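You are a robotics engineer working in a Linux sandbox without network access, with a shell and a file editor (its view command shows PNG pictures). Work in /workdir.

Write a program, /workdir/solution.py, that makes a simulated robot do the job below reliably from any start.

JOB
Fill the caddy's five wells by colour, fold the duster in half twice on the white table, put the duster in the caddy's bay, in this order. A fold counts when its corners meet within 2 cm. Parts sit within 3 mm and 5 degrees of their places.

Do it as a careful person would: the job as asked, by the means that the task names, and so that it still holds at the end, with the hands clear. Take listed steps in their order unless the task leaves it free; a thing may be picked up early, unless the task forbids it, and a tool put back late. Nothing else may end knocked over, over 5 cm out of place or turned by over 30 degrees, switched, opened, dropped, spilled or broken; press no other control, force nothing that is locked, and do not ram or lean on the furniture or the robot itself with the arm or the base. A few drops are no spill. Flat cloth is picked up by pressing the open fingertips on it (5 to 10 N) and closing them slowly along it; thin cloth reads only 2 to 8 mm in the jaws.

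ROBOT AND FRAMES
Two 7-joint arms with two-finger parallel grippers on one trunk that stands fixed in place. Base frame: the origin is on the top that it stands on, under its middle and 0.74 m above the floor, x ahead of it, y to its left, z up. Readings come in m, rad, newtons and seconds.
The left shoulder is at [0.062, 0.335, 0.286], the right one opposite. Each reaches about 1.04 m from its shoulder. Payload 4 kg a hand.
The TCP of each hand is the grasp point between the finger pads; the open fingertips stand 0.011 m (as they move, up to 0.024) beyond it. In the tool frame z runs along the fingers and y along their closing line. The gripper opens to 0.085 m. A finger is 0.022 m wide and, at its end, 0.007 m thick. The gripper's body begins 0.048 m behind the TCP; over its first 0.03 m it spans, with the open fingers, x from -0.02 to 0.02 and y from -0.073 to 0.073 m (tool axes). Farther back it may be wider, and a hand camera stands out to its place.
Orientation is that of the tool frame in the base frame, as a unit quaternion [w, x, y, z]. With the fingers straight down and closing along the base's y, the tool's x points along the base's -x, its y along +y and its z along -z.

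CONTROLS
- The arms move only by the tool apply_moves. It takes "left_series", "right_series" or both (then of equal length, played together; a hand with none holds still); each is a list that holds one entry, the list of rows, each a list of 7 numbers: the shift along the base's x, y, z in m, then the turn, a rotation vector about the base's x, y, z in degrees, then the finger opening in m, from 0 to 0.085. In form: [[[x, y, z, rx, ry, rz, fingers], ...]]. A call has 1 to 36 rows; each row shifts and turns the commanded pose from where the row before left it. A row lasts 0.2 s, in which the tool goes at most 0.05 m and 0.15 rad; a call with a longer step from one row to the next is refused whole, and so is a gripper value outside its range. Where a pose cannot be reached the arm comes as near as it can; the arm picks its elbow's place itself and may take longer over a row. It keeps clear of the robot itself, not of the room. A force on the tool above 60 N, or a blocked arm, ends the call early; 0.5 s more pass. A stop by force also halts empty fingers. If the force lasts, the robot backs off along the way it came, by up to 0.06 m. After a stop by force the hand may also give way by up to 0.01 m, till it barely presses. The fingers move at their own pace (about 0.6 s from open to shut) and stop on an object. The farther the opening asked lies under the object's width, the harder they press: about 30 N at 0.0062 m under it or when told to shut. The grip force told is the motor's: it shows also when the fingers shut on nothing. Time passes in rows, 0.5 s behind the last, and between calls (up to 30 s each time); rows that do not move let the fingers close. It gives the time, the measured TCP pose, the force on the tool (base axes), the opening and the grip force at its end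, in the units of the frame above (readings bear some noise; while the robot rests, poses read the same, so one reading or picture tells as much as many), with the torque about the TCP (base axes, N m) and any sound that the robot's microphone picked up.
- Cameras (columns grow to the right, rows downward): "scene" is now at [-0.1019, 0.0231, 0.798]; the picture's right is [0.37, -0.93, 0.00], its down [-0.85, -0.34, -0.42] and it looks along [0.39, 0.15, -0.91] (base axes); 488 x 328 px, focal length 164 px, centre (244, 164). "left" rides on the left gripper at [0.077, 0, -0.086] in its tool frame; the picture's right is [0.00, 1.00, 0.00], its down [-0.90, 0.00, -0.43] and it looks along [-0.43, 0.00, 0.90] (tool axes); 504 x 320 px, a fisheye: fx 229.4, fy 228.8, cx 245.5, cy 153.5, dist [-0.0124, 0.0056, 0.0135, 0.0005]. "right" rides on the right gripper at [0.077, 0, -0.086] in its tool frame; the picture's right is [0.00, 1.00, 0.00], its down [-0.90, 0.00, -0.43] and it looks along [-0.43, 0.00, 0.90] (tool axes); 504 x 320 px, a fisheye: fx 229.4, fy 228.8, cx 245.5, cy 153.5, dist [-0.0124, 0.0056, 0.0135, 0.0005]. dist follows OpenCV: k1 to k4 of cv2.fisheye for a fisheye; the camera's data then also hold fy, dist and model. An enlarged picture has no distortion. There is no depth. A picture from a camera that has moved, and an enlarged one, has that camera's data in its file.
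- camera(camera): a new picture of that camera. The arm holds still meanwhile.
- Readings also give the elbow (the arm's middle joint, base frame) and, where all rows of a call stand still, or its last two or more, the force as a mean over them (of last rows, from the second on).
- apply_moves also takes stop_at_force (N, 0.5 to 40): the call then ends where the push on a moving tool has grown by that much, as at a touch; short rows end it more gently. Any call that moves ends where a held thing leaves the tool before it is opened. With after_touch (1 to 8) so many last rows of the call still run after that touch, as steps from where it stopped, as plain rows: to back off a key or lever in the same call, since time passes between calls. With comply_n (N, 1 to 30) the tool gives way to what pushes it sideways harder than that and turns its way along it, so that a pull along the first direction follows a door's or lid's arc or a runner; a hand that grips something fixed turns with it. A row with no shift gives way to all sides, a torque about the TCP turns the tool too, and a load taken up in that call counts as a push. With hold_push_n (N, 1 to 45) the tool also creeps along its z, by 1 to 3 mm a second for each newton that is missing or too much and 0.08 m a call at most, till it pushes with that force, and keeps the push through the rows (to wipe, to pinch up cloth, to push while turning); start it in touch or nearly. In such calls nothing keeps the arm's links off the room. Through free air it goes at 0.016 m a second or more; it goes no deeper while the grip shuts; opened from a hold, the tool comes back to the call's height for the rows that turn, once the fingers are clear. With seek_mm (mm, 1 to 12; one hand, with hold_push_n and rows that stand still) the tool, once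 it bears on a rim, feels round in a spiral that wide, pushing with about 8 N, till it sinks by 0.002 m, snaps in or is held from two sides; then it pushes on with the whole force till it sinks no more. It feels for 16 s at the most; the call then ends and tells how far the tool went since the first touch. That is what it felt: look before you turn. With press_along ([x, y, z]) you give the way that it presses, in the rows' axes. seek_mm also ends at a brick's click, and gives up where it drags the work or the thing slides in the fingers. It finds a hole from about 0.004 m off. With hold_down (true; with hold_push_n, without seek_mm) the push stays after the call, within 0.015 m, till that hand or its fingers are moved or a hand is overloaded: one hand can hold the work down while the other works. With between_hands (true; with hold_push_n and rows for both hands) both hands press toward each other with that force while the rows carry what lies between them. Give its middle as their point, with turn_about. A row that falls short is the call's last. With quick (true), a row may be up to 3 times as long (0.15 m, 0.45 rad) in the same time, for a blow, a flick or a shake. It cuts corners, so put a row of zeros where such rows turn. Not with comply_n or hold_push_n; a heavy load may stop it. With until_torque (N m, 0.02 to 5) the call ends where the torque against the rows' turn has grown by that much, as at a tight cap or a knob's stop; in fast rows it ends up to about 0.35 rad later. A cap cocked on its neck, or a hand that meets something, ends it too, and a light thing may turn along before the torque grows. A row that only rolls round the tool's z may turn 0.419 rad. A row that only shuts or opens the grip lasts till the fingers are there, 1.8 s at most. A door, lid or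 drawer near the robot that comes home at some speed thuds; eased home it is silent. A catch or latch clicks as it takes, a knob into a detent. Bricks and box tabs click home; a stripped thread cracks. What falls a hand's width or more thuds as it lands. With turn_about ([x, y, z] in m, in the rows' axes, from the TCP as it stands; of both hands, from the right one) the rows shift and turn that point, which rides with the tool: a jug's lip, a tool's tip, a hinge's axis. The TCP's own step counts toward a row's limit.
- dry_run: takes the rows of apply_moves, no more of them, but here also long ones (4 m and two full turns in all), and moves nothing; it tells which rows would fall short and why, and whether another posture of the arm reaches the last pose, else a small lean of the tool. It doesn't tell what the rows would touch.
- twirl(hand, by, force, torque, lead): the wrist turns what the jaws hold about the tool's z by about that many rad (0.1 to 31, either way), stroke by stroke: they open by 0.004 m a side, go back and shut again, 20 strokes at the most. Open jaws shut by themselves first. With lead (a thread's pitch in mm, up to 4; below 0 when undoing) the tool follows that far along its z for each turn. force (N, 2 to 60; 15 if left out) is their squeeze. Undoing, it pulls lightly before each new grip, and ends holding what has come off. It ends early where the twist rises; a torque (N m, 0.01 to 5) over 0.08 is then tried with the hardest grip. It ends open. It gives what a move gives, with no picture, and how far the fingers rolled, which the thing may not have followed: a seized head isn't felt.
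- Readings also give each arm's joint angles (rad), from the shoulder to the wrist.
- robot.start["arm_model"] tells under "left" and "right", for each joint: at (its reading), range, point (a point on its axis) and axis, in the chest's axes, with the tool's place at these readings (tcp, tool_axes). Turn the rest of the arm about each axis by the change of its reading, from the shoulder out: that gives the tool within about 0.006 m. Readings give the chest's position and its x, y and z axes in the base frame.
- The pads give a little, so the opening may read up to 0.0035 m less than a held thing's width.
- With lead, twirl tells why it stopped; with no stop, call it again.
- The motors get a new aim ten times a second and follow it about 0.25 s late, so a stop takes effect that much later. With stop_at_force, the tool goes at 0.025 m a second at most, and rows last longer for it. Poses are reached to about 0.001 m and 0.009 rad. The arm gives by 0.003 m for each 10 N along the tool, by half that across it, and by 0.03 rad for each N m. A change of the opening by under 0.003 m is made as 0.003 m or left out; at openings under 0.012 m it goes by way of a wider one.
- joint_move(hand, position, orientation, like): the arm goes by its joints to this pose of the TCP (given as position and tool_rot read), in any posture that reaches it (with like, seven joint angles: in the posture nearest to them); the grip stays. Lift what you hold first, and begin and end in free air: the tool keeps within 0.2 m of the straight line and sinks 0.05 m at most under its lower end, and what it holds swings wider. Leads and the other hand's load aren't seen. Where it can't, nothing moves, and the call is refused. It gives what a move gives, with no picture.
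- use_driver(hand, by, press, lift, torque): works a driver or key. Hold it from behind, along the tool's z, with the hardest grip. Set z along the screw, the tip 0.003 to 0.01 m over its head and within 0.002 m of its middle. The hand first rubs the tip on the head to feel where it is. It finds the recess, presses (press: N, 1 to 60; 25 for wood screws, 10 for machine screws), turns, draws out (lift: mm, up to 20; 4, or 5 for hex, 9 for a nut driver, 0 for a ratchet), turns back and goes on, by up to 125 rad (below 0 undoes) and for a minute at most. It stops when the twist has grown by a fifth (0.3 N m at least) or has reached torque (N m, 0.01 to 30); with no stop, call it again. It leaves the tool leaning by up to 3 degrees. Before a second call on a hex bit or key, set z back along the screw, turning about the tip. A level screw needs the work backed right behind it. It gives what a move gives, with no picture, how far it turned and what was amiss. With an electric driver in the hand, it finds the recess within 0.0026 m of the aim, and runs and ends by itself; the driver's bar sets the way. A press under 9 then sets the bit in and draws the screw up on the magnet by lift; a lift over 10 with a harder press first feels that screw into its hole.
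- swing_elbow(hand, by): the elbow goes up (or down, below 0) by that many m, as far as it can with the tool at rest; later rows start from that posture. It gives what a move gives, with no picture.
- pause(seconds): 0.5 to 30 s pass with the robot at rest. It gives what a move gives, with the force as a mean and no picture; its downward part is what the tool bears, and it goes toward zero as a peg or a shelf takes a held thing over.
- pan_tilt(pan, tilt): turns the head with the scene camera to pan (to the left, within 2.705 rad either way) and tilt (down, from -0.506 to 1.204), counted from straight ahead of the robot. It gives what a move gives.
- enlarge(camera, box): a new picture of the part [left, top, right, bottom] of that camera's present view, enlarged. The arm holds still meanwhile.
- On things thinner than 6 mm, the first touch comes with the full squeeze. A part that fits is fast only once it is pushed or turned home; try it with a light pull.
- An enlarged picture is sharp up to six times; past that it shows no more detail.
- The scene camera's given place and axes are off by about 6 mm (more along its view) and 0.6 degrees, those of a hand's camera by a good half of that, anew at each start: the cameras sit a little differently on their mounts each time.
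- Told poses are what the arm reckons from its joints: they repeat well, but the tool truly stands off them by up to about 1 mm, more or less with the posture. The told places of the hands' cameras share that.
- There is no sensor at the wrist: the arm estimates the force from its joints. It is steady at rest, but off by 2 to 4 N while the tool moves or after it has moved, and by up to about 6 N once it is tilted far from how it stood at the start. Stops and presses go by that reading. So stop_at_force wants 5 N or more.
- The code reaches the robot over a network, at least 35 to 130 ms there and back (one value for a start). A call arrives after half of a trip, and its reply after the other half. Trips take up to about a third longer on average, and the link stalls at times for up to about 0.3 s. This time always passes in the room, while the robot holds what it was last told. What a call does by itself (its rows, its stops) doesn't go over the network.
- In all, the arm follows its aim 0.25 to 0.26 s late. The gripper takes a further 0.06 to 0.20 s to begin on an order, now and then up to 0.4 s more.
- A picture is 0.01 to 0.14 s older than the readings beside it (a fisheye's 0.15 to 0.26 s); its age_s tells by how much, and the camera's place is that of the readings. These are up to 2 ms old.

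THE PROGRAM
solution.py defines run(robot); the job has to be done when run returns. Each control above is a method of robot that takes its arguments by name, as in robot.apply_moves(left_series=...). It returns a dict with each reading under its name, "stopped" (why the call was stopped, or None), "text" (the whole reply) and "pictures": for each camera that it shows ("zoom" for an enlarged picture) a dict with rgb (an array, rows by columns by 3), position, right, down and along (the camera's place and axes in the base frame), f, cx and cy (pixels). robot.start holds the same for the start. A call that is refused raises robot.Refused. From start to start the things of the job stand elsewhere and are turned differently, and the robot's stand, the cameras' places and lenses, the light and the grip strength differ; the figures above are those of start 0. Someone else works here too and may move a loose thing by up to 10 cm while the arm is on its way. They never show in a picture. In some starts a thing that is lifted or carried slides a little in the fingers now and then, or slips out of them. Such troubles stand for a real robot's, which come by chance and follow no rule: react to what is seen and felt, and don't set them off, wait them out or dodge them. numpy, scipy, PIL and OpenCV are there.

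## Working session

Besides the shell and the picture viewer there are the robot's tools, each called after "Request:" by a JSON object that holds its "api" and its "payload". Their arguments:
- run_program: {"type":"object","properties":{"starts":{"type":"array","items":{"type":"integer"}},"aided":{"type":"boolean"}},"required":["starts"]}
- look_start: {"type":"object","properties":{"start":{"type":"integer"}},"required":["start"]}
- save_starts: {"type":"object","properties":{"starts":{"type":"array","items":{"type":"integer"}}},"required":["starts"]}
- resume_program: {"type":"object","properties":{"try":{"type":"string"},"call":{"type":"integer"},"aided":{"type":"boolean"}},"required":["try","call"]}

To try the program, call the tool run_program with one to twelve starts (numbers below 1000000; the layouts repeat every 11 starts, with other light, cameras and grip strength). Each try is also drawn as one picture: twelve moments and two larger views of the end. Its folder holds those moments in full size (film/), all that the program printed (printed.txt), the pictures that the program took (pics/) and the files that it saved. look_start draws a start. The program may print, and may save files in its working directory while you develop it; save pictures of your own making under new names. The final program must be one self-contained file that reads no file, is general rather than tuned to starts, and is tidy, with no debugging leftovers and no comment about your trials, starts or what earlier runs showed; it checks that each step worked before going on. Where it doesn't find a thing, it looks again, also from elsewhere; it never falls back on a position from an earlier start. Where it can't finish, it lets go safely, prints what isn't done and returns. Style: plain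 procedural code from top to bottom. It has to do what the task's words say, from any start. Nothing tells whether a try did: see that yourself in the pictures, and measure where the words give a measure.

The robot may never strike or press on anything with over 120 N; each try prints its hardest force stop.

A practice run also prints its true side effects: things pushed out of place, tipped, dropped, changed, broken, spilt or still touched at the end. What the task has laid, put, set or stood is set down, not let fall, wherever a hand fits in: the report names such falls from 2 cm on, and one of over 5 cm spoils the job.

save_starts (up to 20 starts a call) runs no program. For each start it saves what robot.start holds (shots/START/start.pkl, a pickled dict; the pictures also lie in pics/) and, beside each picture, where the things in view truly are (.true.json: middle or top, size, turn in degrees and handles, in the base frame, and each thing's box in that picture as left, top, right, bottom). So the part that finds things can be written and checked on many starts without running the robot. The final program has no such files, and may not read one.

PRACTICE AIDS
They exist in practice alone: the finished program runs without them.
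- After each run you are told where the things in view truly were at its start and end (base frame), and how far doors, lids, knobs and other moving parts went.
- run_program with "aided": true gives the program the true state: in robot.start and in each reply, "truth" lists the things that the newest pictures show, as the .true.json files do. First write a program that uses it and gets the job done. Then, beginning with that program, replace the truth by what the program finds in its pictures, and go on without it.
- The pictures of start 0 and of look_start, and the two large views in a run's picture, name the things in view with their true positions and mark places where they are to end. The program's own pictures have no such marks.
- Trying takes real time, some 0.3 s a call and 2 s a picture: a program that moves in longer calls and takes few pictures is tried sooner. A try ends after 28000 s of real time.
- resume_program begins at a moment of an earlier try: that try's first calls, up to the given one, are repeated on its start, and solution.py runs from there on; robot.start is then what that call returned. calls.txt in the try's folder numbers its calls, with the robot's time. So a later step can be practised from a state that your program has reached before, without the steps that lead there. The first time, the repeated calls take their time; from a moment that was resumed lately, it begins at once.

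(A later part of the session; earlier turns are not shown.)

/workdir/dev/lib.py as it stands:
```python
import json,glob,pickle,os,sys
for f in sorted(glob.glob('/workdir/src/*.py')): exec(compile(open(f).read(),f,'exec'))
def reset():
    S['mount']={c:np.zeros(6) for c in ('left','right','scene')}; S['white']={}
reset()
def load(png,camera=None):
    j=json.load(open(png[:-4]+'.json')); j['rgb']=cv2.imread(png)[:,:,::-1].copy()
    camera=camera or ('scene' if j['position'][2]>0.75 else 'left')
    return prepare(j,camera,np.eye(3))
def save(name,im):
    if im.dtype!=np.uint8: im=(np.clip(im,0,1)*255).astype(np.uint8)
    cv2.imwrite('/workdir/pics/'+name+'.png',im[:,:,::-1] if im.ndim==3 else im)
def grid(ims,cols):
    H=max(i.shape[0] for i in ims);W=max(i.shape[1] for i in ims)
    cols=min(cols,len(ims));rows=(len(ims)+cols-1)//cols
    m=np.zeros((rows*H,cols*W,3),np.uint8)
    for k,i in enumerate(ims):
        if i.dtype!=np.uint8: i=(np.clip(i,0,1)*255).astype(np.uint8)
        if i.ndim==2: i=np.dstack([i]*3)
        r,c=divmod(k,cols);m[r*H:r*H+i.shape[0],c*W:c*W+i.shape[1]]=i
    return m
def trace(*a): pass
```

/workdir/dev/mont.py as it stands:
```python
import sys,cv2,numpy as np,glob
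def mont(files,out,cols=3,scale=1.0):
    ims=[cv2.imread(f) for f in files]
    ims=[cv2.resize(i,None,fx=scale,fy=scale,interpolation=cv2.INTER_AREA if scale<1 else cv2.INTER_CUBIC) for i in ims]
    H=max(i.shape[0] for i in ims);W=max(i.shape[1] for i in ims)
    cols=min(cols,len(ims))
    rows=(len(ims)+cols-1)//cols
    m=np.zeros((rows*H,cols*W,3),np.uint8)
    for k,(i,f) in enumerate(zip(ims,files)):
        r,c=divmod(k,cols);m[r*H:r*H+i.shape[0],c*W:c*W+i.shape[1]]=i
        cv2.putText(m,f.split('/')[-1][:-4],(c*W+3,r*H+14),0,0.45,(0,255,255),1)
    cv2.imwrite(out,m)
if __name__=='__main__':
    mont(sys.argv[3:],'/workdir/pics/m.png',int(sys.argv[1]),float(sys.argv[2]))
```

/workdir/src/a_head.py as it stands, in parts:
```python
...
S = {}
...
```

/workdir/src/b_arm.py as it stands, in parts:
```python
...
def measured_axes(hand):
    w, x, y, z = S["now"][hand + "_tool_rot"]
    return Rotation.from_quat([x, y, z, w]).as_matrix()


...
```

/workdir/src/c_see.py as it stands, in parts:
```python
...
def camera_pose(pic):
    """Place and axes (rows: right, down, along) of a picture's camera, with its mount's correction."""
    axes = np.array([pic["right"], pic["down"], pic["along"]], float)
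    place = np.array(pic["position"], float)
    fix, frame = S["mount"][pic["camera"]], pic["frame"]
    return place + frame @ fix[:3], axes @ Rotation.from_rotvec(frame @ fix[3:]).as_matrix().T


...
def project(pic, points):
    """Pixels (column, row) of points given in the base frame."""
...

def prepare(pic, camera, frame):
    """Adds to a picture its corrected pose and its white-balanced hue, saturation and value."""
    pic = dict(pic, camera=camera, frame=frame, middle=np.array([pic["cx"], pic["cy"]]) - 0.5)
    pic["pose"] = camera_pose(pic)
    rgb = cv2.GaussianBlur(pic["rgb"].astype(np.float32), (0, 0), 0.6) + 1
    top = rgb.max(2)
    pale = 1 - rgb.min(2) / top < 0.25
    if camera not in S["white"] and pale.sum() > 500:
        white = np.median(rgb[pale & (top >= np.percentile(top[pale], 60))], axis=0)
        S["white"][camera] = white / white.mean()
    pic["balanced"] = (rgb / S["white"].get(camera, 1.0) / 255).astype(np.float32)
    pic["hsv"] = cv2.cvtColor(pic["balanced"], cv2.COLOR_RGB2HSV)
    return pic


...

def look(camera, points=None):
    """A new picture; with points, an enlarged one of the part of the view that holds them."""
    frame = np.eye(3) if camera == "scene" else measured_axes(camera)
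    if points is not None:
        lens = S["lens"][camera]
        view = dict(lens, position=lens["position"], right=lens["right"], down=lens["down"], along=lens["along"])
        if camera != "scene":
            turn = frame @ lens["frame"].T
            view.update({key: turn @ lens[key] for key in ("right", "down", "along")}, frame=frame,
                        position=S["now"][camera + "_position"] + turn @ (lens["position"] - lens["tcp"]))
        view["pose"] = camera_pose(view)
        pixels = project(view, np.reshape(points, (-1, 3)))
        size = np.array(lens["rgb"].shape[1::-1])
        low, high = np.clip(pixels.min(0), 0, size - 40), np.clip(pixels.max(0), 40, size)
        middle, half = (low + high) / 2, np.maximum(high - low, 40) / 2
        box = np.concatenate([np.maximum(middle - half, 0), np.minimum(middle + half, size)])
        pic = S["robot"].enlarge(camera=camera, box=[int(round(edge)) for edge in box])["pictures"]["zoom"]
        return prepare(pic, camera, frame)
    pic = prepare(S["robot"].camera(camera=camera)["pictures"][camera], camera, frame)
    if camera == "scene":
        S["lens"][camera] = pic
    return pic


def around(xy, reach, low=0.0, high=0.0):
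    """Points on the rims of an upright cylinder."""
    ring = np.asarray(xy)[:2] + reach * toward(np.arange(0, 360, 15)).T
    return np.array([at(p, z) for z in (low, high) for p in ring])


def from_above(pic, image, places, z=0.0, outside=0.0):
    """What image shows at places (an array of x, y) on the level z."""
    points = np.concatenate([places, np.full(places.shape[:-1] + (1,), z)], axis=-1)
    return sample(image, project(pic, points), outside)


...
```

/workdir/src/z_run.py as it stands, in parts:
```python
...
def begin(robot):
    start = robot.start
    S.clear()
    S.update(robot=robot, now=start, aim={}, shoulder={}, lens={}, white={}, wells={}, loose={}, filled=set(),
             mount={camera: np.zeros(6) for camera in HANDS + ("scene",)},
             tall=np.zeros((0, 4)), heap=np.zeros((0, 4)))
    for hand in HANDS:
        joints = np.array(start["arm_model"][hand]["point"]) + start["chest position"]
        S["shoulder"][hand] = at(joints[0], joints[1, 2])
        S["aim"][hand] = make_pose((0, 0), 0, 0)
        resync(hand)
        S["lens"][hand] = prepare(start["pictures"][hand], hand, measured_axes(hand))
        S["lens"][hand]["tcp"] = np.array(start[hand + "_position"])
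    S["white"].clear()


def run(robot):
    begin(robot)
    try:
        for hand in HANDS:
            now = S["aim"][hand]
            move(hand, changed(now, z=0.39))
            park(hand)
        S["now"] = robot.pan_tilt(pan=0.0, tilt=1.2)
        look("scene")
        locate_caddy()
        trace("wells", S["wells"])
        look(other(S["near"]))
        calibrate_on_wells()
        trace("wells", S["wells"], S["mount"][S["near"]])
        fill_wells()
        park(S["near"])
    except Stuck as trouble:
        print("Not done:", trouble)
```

```bash
cd /workdir; ls runs/007_start0; cat runs/007_start0/log.txt | cut -c1-260
```

```text
calls.txt
film
film.png
log.txt
pics
printed.txt
solution.py
truth.jsonl
[9 19s] wells {'purple': array([0.1362, 0.4303]), 'yellow': array([0.138 , 0.4744]), 'green': array([0.137 , 0.5138]), 'red': array([0.1366, 0.5534]), 'blue': array([0.1365, 0.5994])}
[22 34s] wells {'purple': array([0.1358, 0.4363]), 'yellow': array([0.1359, 0.4789]), 'green': array([0.1359, 0.5205]), 'red': array([0.1361, 0.5602]), 'blue': array([0.1361, 0.606 ])} [ 0.0039 -0.0021  0.0005  0.0014  0.0074  0.001 ]
[23 34s] survey purple 0.3842 [ 0.1997 -0.148   0.    ] [0. 0. 1.]
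[23 34s] survey yellow 0.5871 [ 0.321  -0.1592  0.    ] [0. 0. 1.]
[23 34s] survey green 0.4157 [0.3442 0.0717 0.    ] [0. 0. 1.]
[23 34s] survey red 0.7662 [0.2952 0.0652 0.    ] [0. 0. 1.]
[23 34s] survey blue 0.8412 [ 0.1532 -0.224   0.    ] [0. 0. 1.]
[26 36s] survey purple 0.3891 [ 0.1999 -0.1482  0.    ] [0. 0. 1.]
[26 36s] survey yellow 0.5838 [ 0.321  -0.1588  0.    ] [0. 0. 1.]
[26 36s] survey green 0.4128 [0.3369 0.0694 0.    ] [0. 0. 1.]
[26 36s] survey red 0.7669 [0.2952 0.0654 0.    ] [0. 0. 1.]
[26 36s] survey blue 0.8402 [ 0.1532 -0.224   0.    ] [0. 0. 1.]
[27 36s] survey purple 0.3916 [ 0.1986 -0.1489  0.    ] [0. 0. 1.]
[27 36s] survey yellow 0.5873 [ 0.3214 -0.1587  0.    ] [0. 0. 1.]
[27 36s] survey green 0.4027 [0.3432 0.0717 0.    ] [0. 0. 1.]
[27 36s] survey red 0.7636 [0.2951 0.0654 0.    ] [0. 0. 1.]
[27 36s] survey blue 0.8392 [ 0.1536 -0.224   0.    ] [0. 0. 1.]
[28 36s] survey purple 0.3714 [ 0.1987 -0.1497  0.    ] [0. 0. 1.]
[28 36s] survey yellow 0.5886 [ 0.321  -0.1588  0.    ] [0. 0. 1.]
[28 36s] survey green 0.4131 [0.3432 0.0712 0.    ] [0. 0. 1.]
[28 36s] survey red 0.7652 [0.2951 0.0654 0.    ] [0. 0. 1.]
[28 36s] survey blue 0.8409 [ 0.1532 -0.2241  0.    ] [0. 0. 1.]
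[29 36s] survey purple 0.3989 [ 0.1995 -0.148   0.    ] [0. 0. 1.]
[29 36s] survey yellow 0.5823 [ 0.321  -0.1589  0.    ] [0. 0. 1.]
[29 36s] survey green 0.4114 [0.3447 0.0717 0.    ] [0. 0. 1.]
[29 36s] survey red 0.7657 [0.2951 0.0654 0.    ] [0. 0. 1.]
[29 36s] survey blue 0.8388 [ 0.1537 -0.2242  0.    ] [0. 0. 1.]
[33 44s] close yellow 0.6551 [ 0.3206 -0.1683  0.    ] [0. 0. 1.]
[36 48s] grip 0.0276 [-0.0002  0.0001  0.0001]
[38 49s] held 0.704 0.8044 [-0.0059  0.0088  3.2325  0.0025]
[40 54s] STOP apply_moves stopped in row 24 (left hand): the held thing left the tool; the commanded pose is now the measured one
[40 54s] END wall 46.4411 cpu 1.5882
```

```bash
cd /workdir; for s in 2 5; do echo == $s; grep -v survey runs/007_start$s/log.txt | cut -c1-200; done; ls runs/007_start5/pics/*.png | xargs -n1 basename | tr '\n' ' '; python3 dev/mont.py 5 0.7 $(ls runs/007_start5/pics/*.png | tail -15 | head -10)
```

```text
== 2
[10 20s] wells {'purple': array([ 0.2161, -0.4926]), 'yellow': array([ 0.2157, -0.5363]), 'green': array([ 0.2163, -0.5752]), 'red': array([ 0.2161, -0.6149]), 'blue': array([ 0.2166, -0.6604])}
[23 34s] wells {'purple': array([ 0.2145, -0.4875]), 'yellow': array([ 0.2147, -0.5304]), 'green': array([ 0.2147, -0.572 ]), 'red': array([ 0.2148, -0.6118]), 'blue': array([ 0.215 , -0.6576])} [-0.0
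[28 42s] close purple 0.7534 [0.0979 0.1915 0.    ] [0. 0. 1.]
[31 47s] grip 0.0249 [-0.0009  0.0004  0.    ]
[33 48s] held 0.8078 0.8775 [0.0015 0.     4.1183 0.    ]
[36 58s] carried 0.0249
[37 58s] held 0.7308 0.825 [-0.0061  0.0114 17.7078  0.0008]
[37 58s] well 0.8438 [ 0.2146 -0.4867] [0.0001 0.0008]
[38 59s] above [-0.0011  0.0001] 0.0254
[39 61s] down [0.0008 0.0007] 0.022 stopped in row 5 (right hand): the force on the tool changed by as much as was asked; the commanded pose now lies on the row's line, as far along as the tool got [3
[40 79s] seek [ 0.0016 -0.0001] 0.0043 2119, -0.4502, 0.659]
right joints allow a turn about the tool's z of: [4.189, -5.411]
the right tool went since the first touch: [0.0007, 0.0007, 0.0]
chest position: [0.0001, -0.0, 0.2858]
chest axes: [[1.0, 0.0, 0.0001], [0.0, 1.0, -0.0001], [-0.0001, 0.0001, 1.0]]
head pan, tilt: [-0.002, 1.201]
[47 87s] close yellow 0.6442 [ 0.3928 -0.0293  0.    ] [0. 0. 1.]
[50 91s] grip 0.0279 [-0.0001  0.0001 -0.0002]
[52 92s] held 0.7652 0.8192 [-0.0094  0.0114  4.4442  0.    ]
[55 100s] carried 0.0279
[56 100s] held 0.7169 0.7567 [-0.0072  0.005  -2.3807  0.0006]
[56 100s] well 0.9268 [ 0.2139 -0.534 ] [-0.0008 -0.0037]
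[57 102s] above [ 0.0002 -0.0001] 0.0257
[58 104s] down [-0.0008  0.0007] 0.0038 stopped in row 10 (right hand): the force on the tool changed by as much as was asked; the commanded pose now lies on the row's line, as far along as the tool g
[71 118s] close red 0.6302 [0.1922 0.0101 0.    ] [0. 0. 1.]
[74 122s] grip 0.0239 [-0.0003  0.0007  0.0009]
[76 124s] held 0.6928 0.7027 [-0.0036  0.0044  2.6321  0.    ]
[78 128s] STOP apply_moves stopped in row 17 (right hand): the held thing left the tool; the commanded pose is now the measured one
[78 128s] END wall 113.36 cpu 2.3743
== 5
[9 20s] wells {'purple': array([0.1326, 0.4382]), 'yellow': array([0.1329, 0.48  ]), 'green': array([0.1316, 0.5197]), 'red': array([0.1308, 0.5588]), 'blue': array([0.13  , 0.6045])}
[22 34s] wells {'purple': array([0.1355, 0.4387]), 'yellow': array([0.1353, 0.481 ]), 'green': array([0.1351, 0.5223]), 'red': array([0.1351, 0.5619]), 'blue': array([0.1348, 0.6074])} [ 0.0038  0.001
[27 41s] close purple 0.8232 [ 0.392  -0.1115  0.    ] [0. 0. 1.]
[30 45s] grip 0.0244 [-0.      0.0003  0.0001]
[32 46s] held 0.8366 0.9161 [ 0.0004  0.0022  9.4194 -0.0005]
[35 53s] carried 0.0244
[36 53s] held 0.8188 0.8999 [ 0.0019 -0.0011  5.6167  0.0008]
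[36 53s] well 0.94 [0.1355 0.4367] [ 0.0001 -0.002 ]
[37 54s] above [ 0.0005 -0.0012] 0.025
[38 56s] down [0.0005 0.0011] 0.022 stopped in row 4 (left hand): the force on the tool changed by as much as was asked; the commanded pose now lies on the row's line, as far along as the tool got [-0
[39 65s] STOP apply_moves stopped in row 3 (left hand): it sank and bears again, or is held from two sides; the commanded pose is now the measured one
[39 65s] seek [-0.0021 -0.0037] 0.0039  first touch: [-0.0027, -0.0046, -0.0179]
chest position: [0.0001, 0.0001, 0.2859]
chest axes: [[1.0, 0.0, 0.0], [0.0, 1.0, 0.0], [0.0, 0.0, 1.0]]
head pan, tilt: [0.0, 1.201]
stopped in row 3 (left hand): it sank and bears again, or is held from two sides; the commanded pose is now the measured one
[46 74s] close yellow 0.7836 [ 0.1356 -0.0633  0.    ] [0. 0. 1.]
[49 78s] grip 0.0272 [ 0.0004 -0.0001 -0.0001]
[51 78s] held 0.8818 0.9352 [-0.0066  0.0131  7.607   0.0004]
[54 86s] carried 0.0272
[55 86s] held 0.7958 0.8869 [-0.0095  0.0022 -2.455   0.0009]
[55 86s] well 0.8526 [0.1343 0.4823] [-0.001   0.0013]
[56 87s] above [0.0011 0.0004] 0.0262
[57 88s] down [0.0003 0.0008] 0.0265 stopped in row 3 (left hand): the force on the tool changed by as much as was asked; the commanded pose now lies on the row's line, as far along as the tool got [-
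[58 94s] STOP apply_moves stopped in row 3 (left hand): it sank and bears again, or is held from two sides; the commanded pose is now the measured one
[58 94s] seek [0.0013 0.0013] 0.0086 he first touch: [0.0018, 0.0013, -0.0177]
chest position: [0.0001, 0.0001, 0.2859]
chest axes: [[1.0, 0.0, 0.0], [0.0, 1.0, 0.0], [0.0, 0.0, 1.0]]
head pan, tilt: [0.0, 1.201]
stopped in row 3 (left hand): it sank and bears again, or is held from two sides; the commanded pose is now the measured one
[71 105s] close red 0.8665 [ 0.2895 -0.0489  0.    ] [0. 0. 1.]
[74 109s] grip 0.024 [-0.0007  0.0009 -0.0001]
[76 111s] held 0.9028 0.9333 [-0.0059  0.0084  3.5632 -0.0002]
[78 116s] STOP apply_moves stopped in row 24 (left hand): the held thing left the tool; the commanded pose is now the measured one
[78 116s] END wall 102.3045 cpu 2.0633
000_left.png 000_right.png 000_scene.png 010_scene.png 011_left.png 012_right.png 016_zoom.png 021_zoom.png 025_zoom.png 027_zoom.png 032_zoom.png 038_zoom.png 043_zoom.png 050_zoom.png 055_zoom.png 061_zoom.png 066_zoom.png 073_zoom.png 076_zoom.png 077_zoom.png 078_zoom.png 079_zoom.png 084_zoom.png 090_zoom.png 
```

View /workdir/pics/m.png

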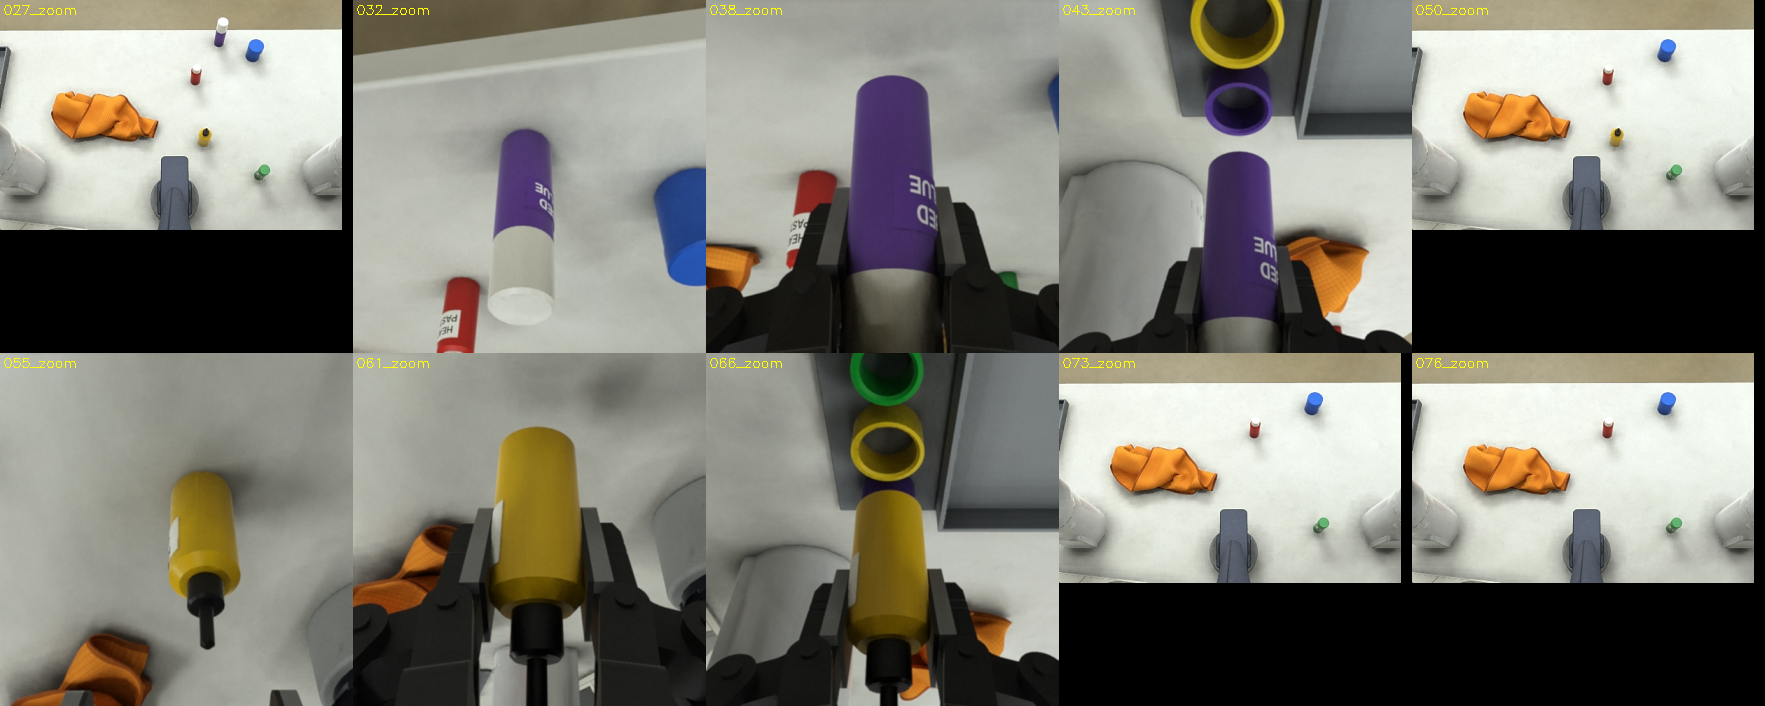

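```bash
cd /workdir; ls runs/007_start2/film; python3 dev/mont.py 4 0.7 $(ls runs/007_start2/film/*.png | tail -11) runs/007_start0/film/11*.png; python3 - <<'EOF'
import json
for s in (2,):
    last=None
    for l in open(f'/workdir/runs/007_start{s}/truth.jsonl'):
        d=json.loads(l)
        t={x['name']:(x.get('centre'),x.get('yaw'),x.get('tilt')) for x in d['truth']}
        print(d['n'],d['t'],t.get('leaflet'),t.get('care caddy'),t.get('glue stick'),t.get('paste bottle'))
EOF
```

```text
00_0s.png
01_19s.png
02_20s.png
03_34s.png
04_41s.png
05_56s.png
06_79s.png
07_91s.png
08_99s.png
09_112s.png
10_118s.png
11_128s.png
8 20.1 ([0.429, -0.343, 0.133], -80.0, 0) ([0.11, -0.575, 0.011], -90.0, 0) ([0.101, 0.189, 0.046], -61.0, 0) ([0.193, 0.009, 0.035], 27.0, 0)
9 20.1 ([0.429, -0.343, 0.133], -80.0, 0) ([0.11, -0.575, 0.011], -90.0, 0) ([0.101, 0.189, 0.046], -61.0, 0) ([0.193, 0.009, 0.035], 27.0, 0)
10 20.1 ([0.429, -0.343, 0.133], -80.0, 0) ([0.11, -0.575, 0.011], -90.0, 0) ([0.101, 0.189, 0.046], -61.0, 0) ([0.193, 0.009, 0.035], 27.0, 0)
11 20.1 ([0.429, -0.343, 0.133], -80.0, 0) ([0.11, -0.575, 0.011], -90.0, 0) ([0.101, 0.189, 0.046], -61.0, 0) ([0.193, 0.009, 0.035], 27.0, 0)
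15 24.2 ([0.429, -0.343, 0.133], -80.0, 0) ([0.11, -0.575, 0.011], -90.0, 0) ([0.101, 0.189, 0.046], -61.0, 0) ([0.193, 0.009, 0.035], 27.0, 0)
19 30.2 ([0.429, -0.343, 0.133], -80.0, 0) ([0.11, -0.575, 0.011], -90.0, 0) ([0.101, 0.189, 0.046], -61.0, 0) ([0.193, 0.009, 0.035], 27.0, 0)
23 34.2 ([0.429, -0.343, 0.133], -80.0, 0) ([0.11, -0.575, 0.011], -90.0, 0) ([0.101, 0.189, 0.046], -61.0, 0) ([0.193, 0.009, 0.035], 27.0, 0)
24 34.2 ([0.429, -0.343, 0.133], -80.0, 0) ([0.11, -0.575, 0.011], -90.0, 0) ([0.101, 0.189, 0.046], -61.0, 0) ([0.193, 0.009, 0.035], 27.0, 0)
28 42.5 None None ([0.101, 0.189, 0.046], -61.0, 0) ([0.193, 0.009, 0.035], 27.0, 0)
33 48.4 None None ([0.101, 0.189, 0.076], -61.0, 0) ([0.193, 0.009, 0.035], 27.0, 0)
37 57.5 ([0.516, -0.236, 0.133], -90.0, 0) ([0.11, -0.575, 0.011], -90.0, 0) ([0.215, -0.491, 0.113], -120.0, 1) ([0.193, 0.009, 0.035], 27.0, 0)
43 82.1 ([0.516, -0.236, 0.133], -90.0, 0) ([0.108, -0.577, 0.011], -91.0, 0) ([0.216, -0.49, 0.05], -120.0, 0) ([0.193, 0.009, 0.035], 27.0, 0)
47 87.0 ([0.516, -0.236, 0.133], -90.0, 0) None ([0.216, -0.49, 0.05], -120.0, 0) ([0.193, 0.009, 0.035], 27.0, 0)
52 92.2 ([0.516, -0.236, 0.133], -90.0, 0) None ([0.216, -0.49, 0.05], -120.0, 0) ([0.193, 0.009, 0.035], 27.0, 0)
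56 100.0 ([0.516, -0.236, 0.133], -90.0, 0) ([0.108, -0.577, 0.011], -91.0, 0) ([0.216, -0.49, 0.05], -120.0, 0) ([0.193, 0.009, 0.035], 27.0, 0)
61 106.5 ([0.516, -0.236, 0.133], -90.0, 0) ([0.108, -0.577, 0.011], -91.0, 0) ([0.216, -0.49, 0.05], -120.0, 0) ([0.193, 0.009, 0.035], 27.0, 0)
64 112.1 None ([0.108, -0.577, 0.011], -91.0, 0) ([0.216, -0.49, 0.05], -120.0, 0) ([0.193, 0.009, 0.035], 27.0, 0)
65 112.1 None ([0.108, -0.577, 0.011], -91.0, 0) ([0.216, -0.49, 0.05], -120.0, 0) ([0.193, 0.009, 0.035], 27.0, 0)
66 112.1 None ([0.108, -0.577, 0.011], -91.0, 0) ([0.216, -0.49, 0.05], -120.0, 0) ([0.193, 0.009, 0.035], 27.0, 0)
67 112.1 None ([0.108, -0.577, 0.011], -91.0, 0) ([0.216, -0.49, 0.05], -120.0, 0) ([0.193, 0.009, 0.035], 27.0, 0)
71 118.4 ([0.516, -0.236, 0.133], -90.0, 0) None ([0.216, -0.49, 0.05], -120.0, 0) ([0.193, 0.009, 0.035], 27.0, 0)
76 123.5 ([0.516, -0.236, 0.133], -90.0, 0) None ([0.216, -0.49, 0.05], -120.0, 0) ([0.193, 0.009, 0.065], 27.0, 0)
```

View /workdir/pics/m.png

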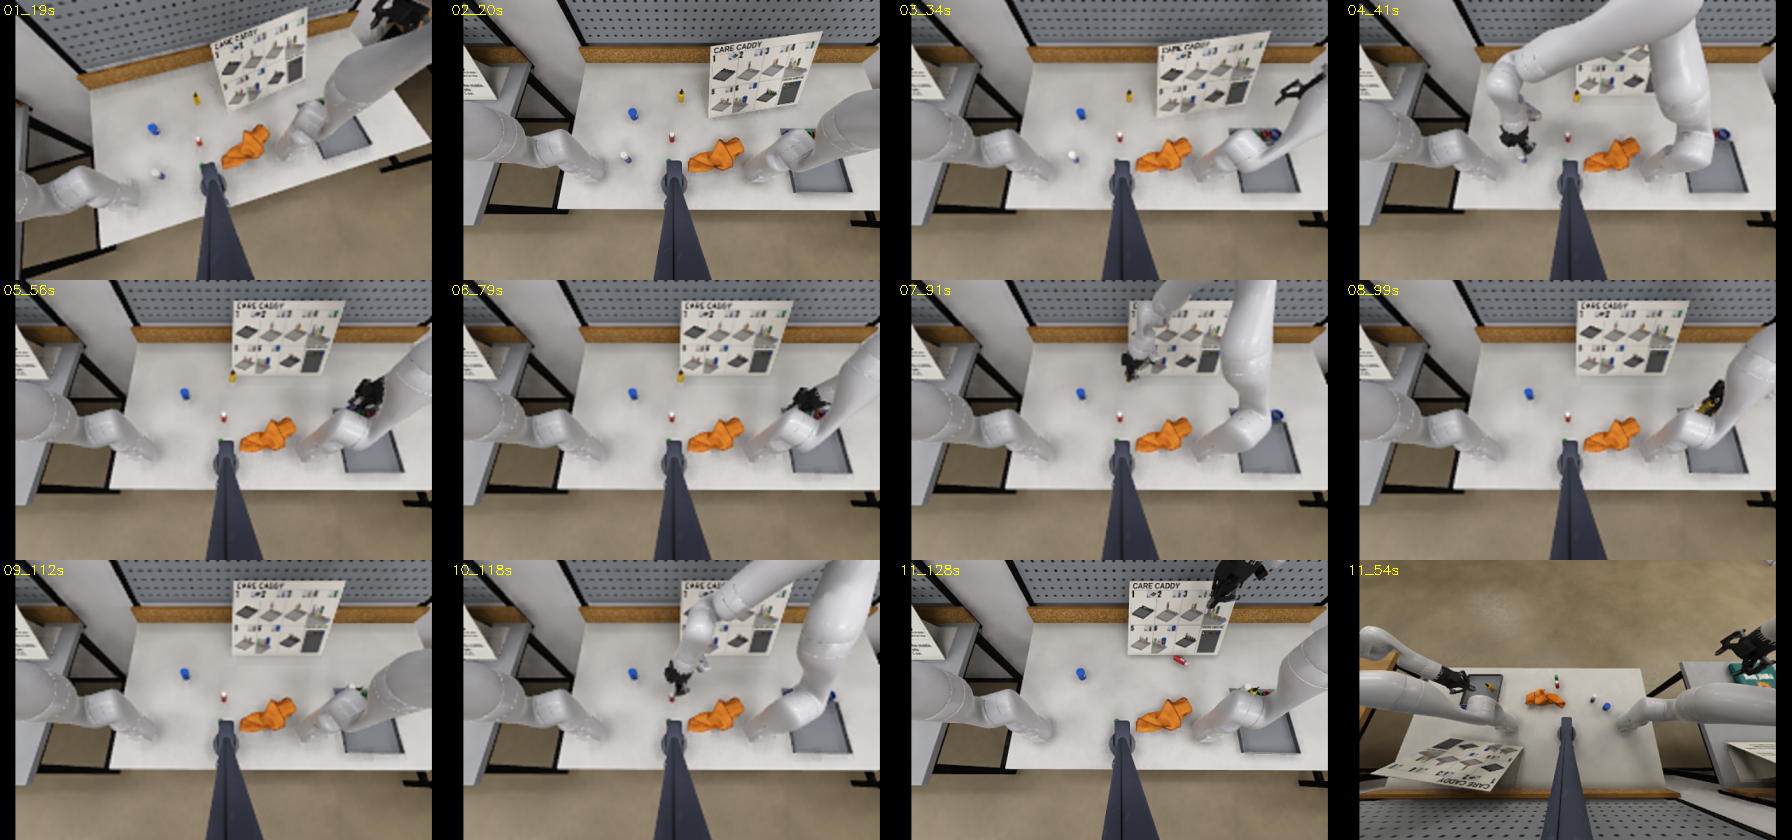

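```bash
cd /workdir; python3 - <<'EOF'
s=open('src/c_see.py').read()
s=s.replace('''    place = np.array(pic["position"], float)
    fix, frame = S["mount"][pic["camera"]], pic["frame"]
    return place + frame @ fix[:3], axes @ Rotation.from_rotvec(frame @ fix[3:]).as_matrix().T
''','''    fix = S["mount"][pic["camera"]]
    return pic["position"] + fix[:3] @ axes, Rotation.from_rotvec(fix[3:]).as_matrix() @ axes
''')
s=s.replace('def prepare(pic, camera, frame):','def prepare(pic, camera):').replace('camera=camera, frame=frame, middle','camera=camera, middle')
a=s.index('def look(camera'); b=s.index('def around(')
s=s[:a]+'''def look(camera, points=None):
    """A new picture; with points, an enlarged one of the part of the view that holds them."""
    if points is None:
        return prepare(S["robot"].camera(camera=camera)["pictures"][camera], camera)
    lens = S["lens"][camera]
    place, axes = camera_pose(lens)
    if camera != "scene":
        turn = measured_axes(camera) @ lens["tool"].T
        place, axes = S["now"][camera + "_position"] + turn @ (place - lens["tcp"]), axes @ turn.T
    pixels = project(dict(lens, pose=(place, axes)), np.reshape(points, (-1, 3)))
    size = np.array(lens["rgb"].shape[1::-1])
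    low, high = np.clip(pixels.min(0), 0, size - 40), np.clip(pixels.max(0), 40, size)
    middle, half = (low + high) / 2, np.maximum(high - low, 40) / 2
    box = np.concatenate([np.maximum(middle - half, 0), np.minimum(middle + half, size)])
    reply = S["robot"].enlarge(camera=camera, box=[int(round(edge)) for edge in box])
    return prepare(reply["pictures"]["zoom"], camera)


'''+s[b:]
open('src/c_see.py','w').write(s)
s=open('src/z_run.py').read()
s=s.replace('''prepare(start["pictures"][hand], hand, measured_axes(hand))
        S["lens"][hand]["tcp"] = np.array(start[hand + "_position"])''','''prepare(start["pictures"][hand], hand)
        S["lens"][hand].update(tcp=np.array(start[hand + "_position"]), tool=measured_axes(hand))''')
s=s.replace('        look("scene")\n','        S["lens"]["scene"] = look("scene")\n')
open('src/z_run.py','w').write(s)
s=open('dev/lib.py').read()
s=s.replace("prepare(j,camera,np.eye(3))","prepare(j,camera)")
open('dev/lib.py','w').write(s)
EOF
cat > dev/t1.py <<'EOF'
exec(open('/workdir/dev/lib.py').read())
ims=[]
for st in (2,5):
    reset()
    fs=sorted(f for f in glob.glob(f'/workdir/runs/007_start{st}/pics/*.png') if '000_' not in f and 'zoom' not in f)
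    print([os.path.basename(f) for f in fs])
    for f in [fs[0]]+fs[-2:]:
        p=load(f,os.path.basename(f)[4:-4])
        P=np.dstack(np.meshgrid(np.arange(0.85,-0.3,-0.004),np.arange(0.95,-0.95,-0.004),indexing='ij'))
        ims.append(np.dstack([from_above(p,p['balanced'][...,k],P) for k in range(3)]))
save('m',grid(ims,3))
EOF
python3 dev/t1.py
```

```text
['010_scene.png', '011_left.png', '012_right.png', '013_left.png']
['010_scene.png', '011_left.png', '012_right.png']
```

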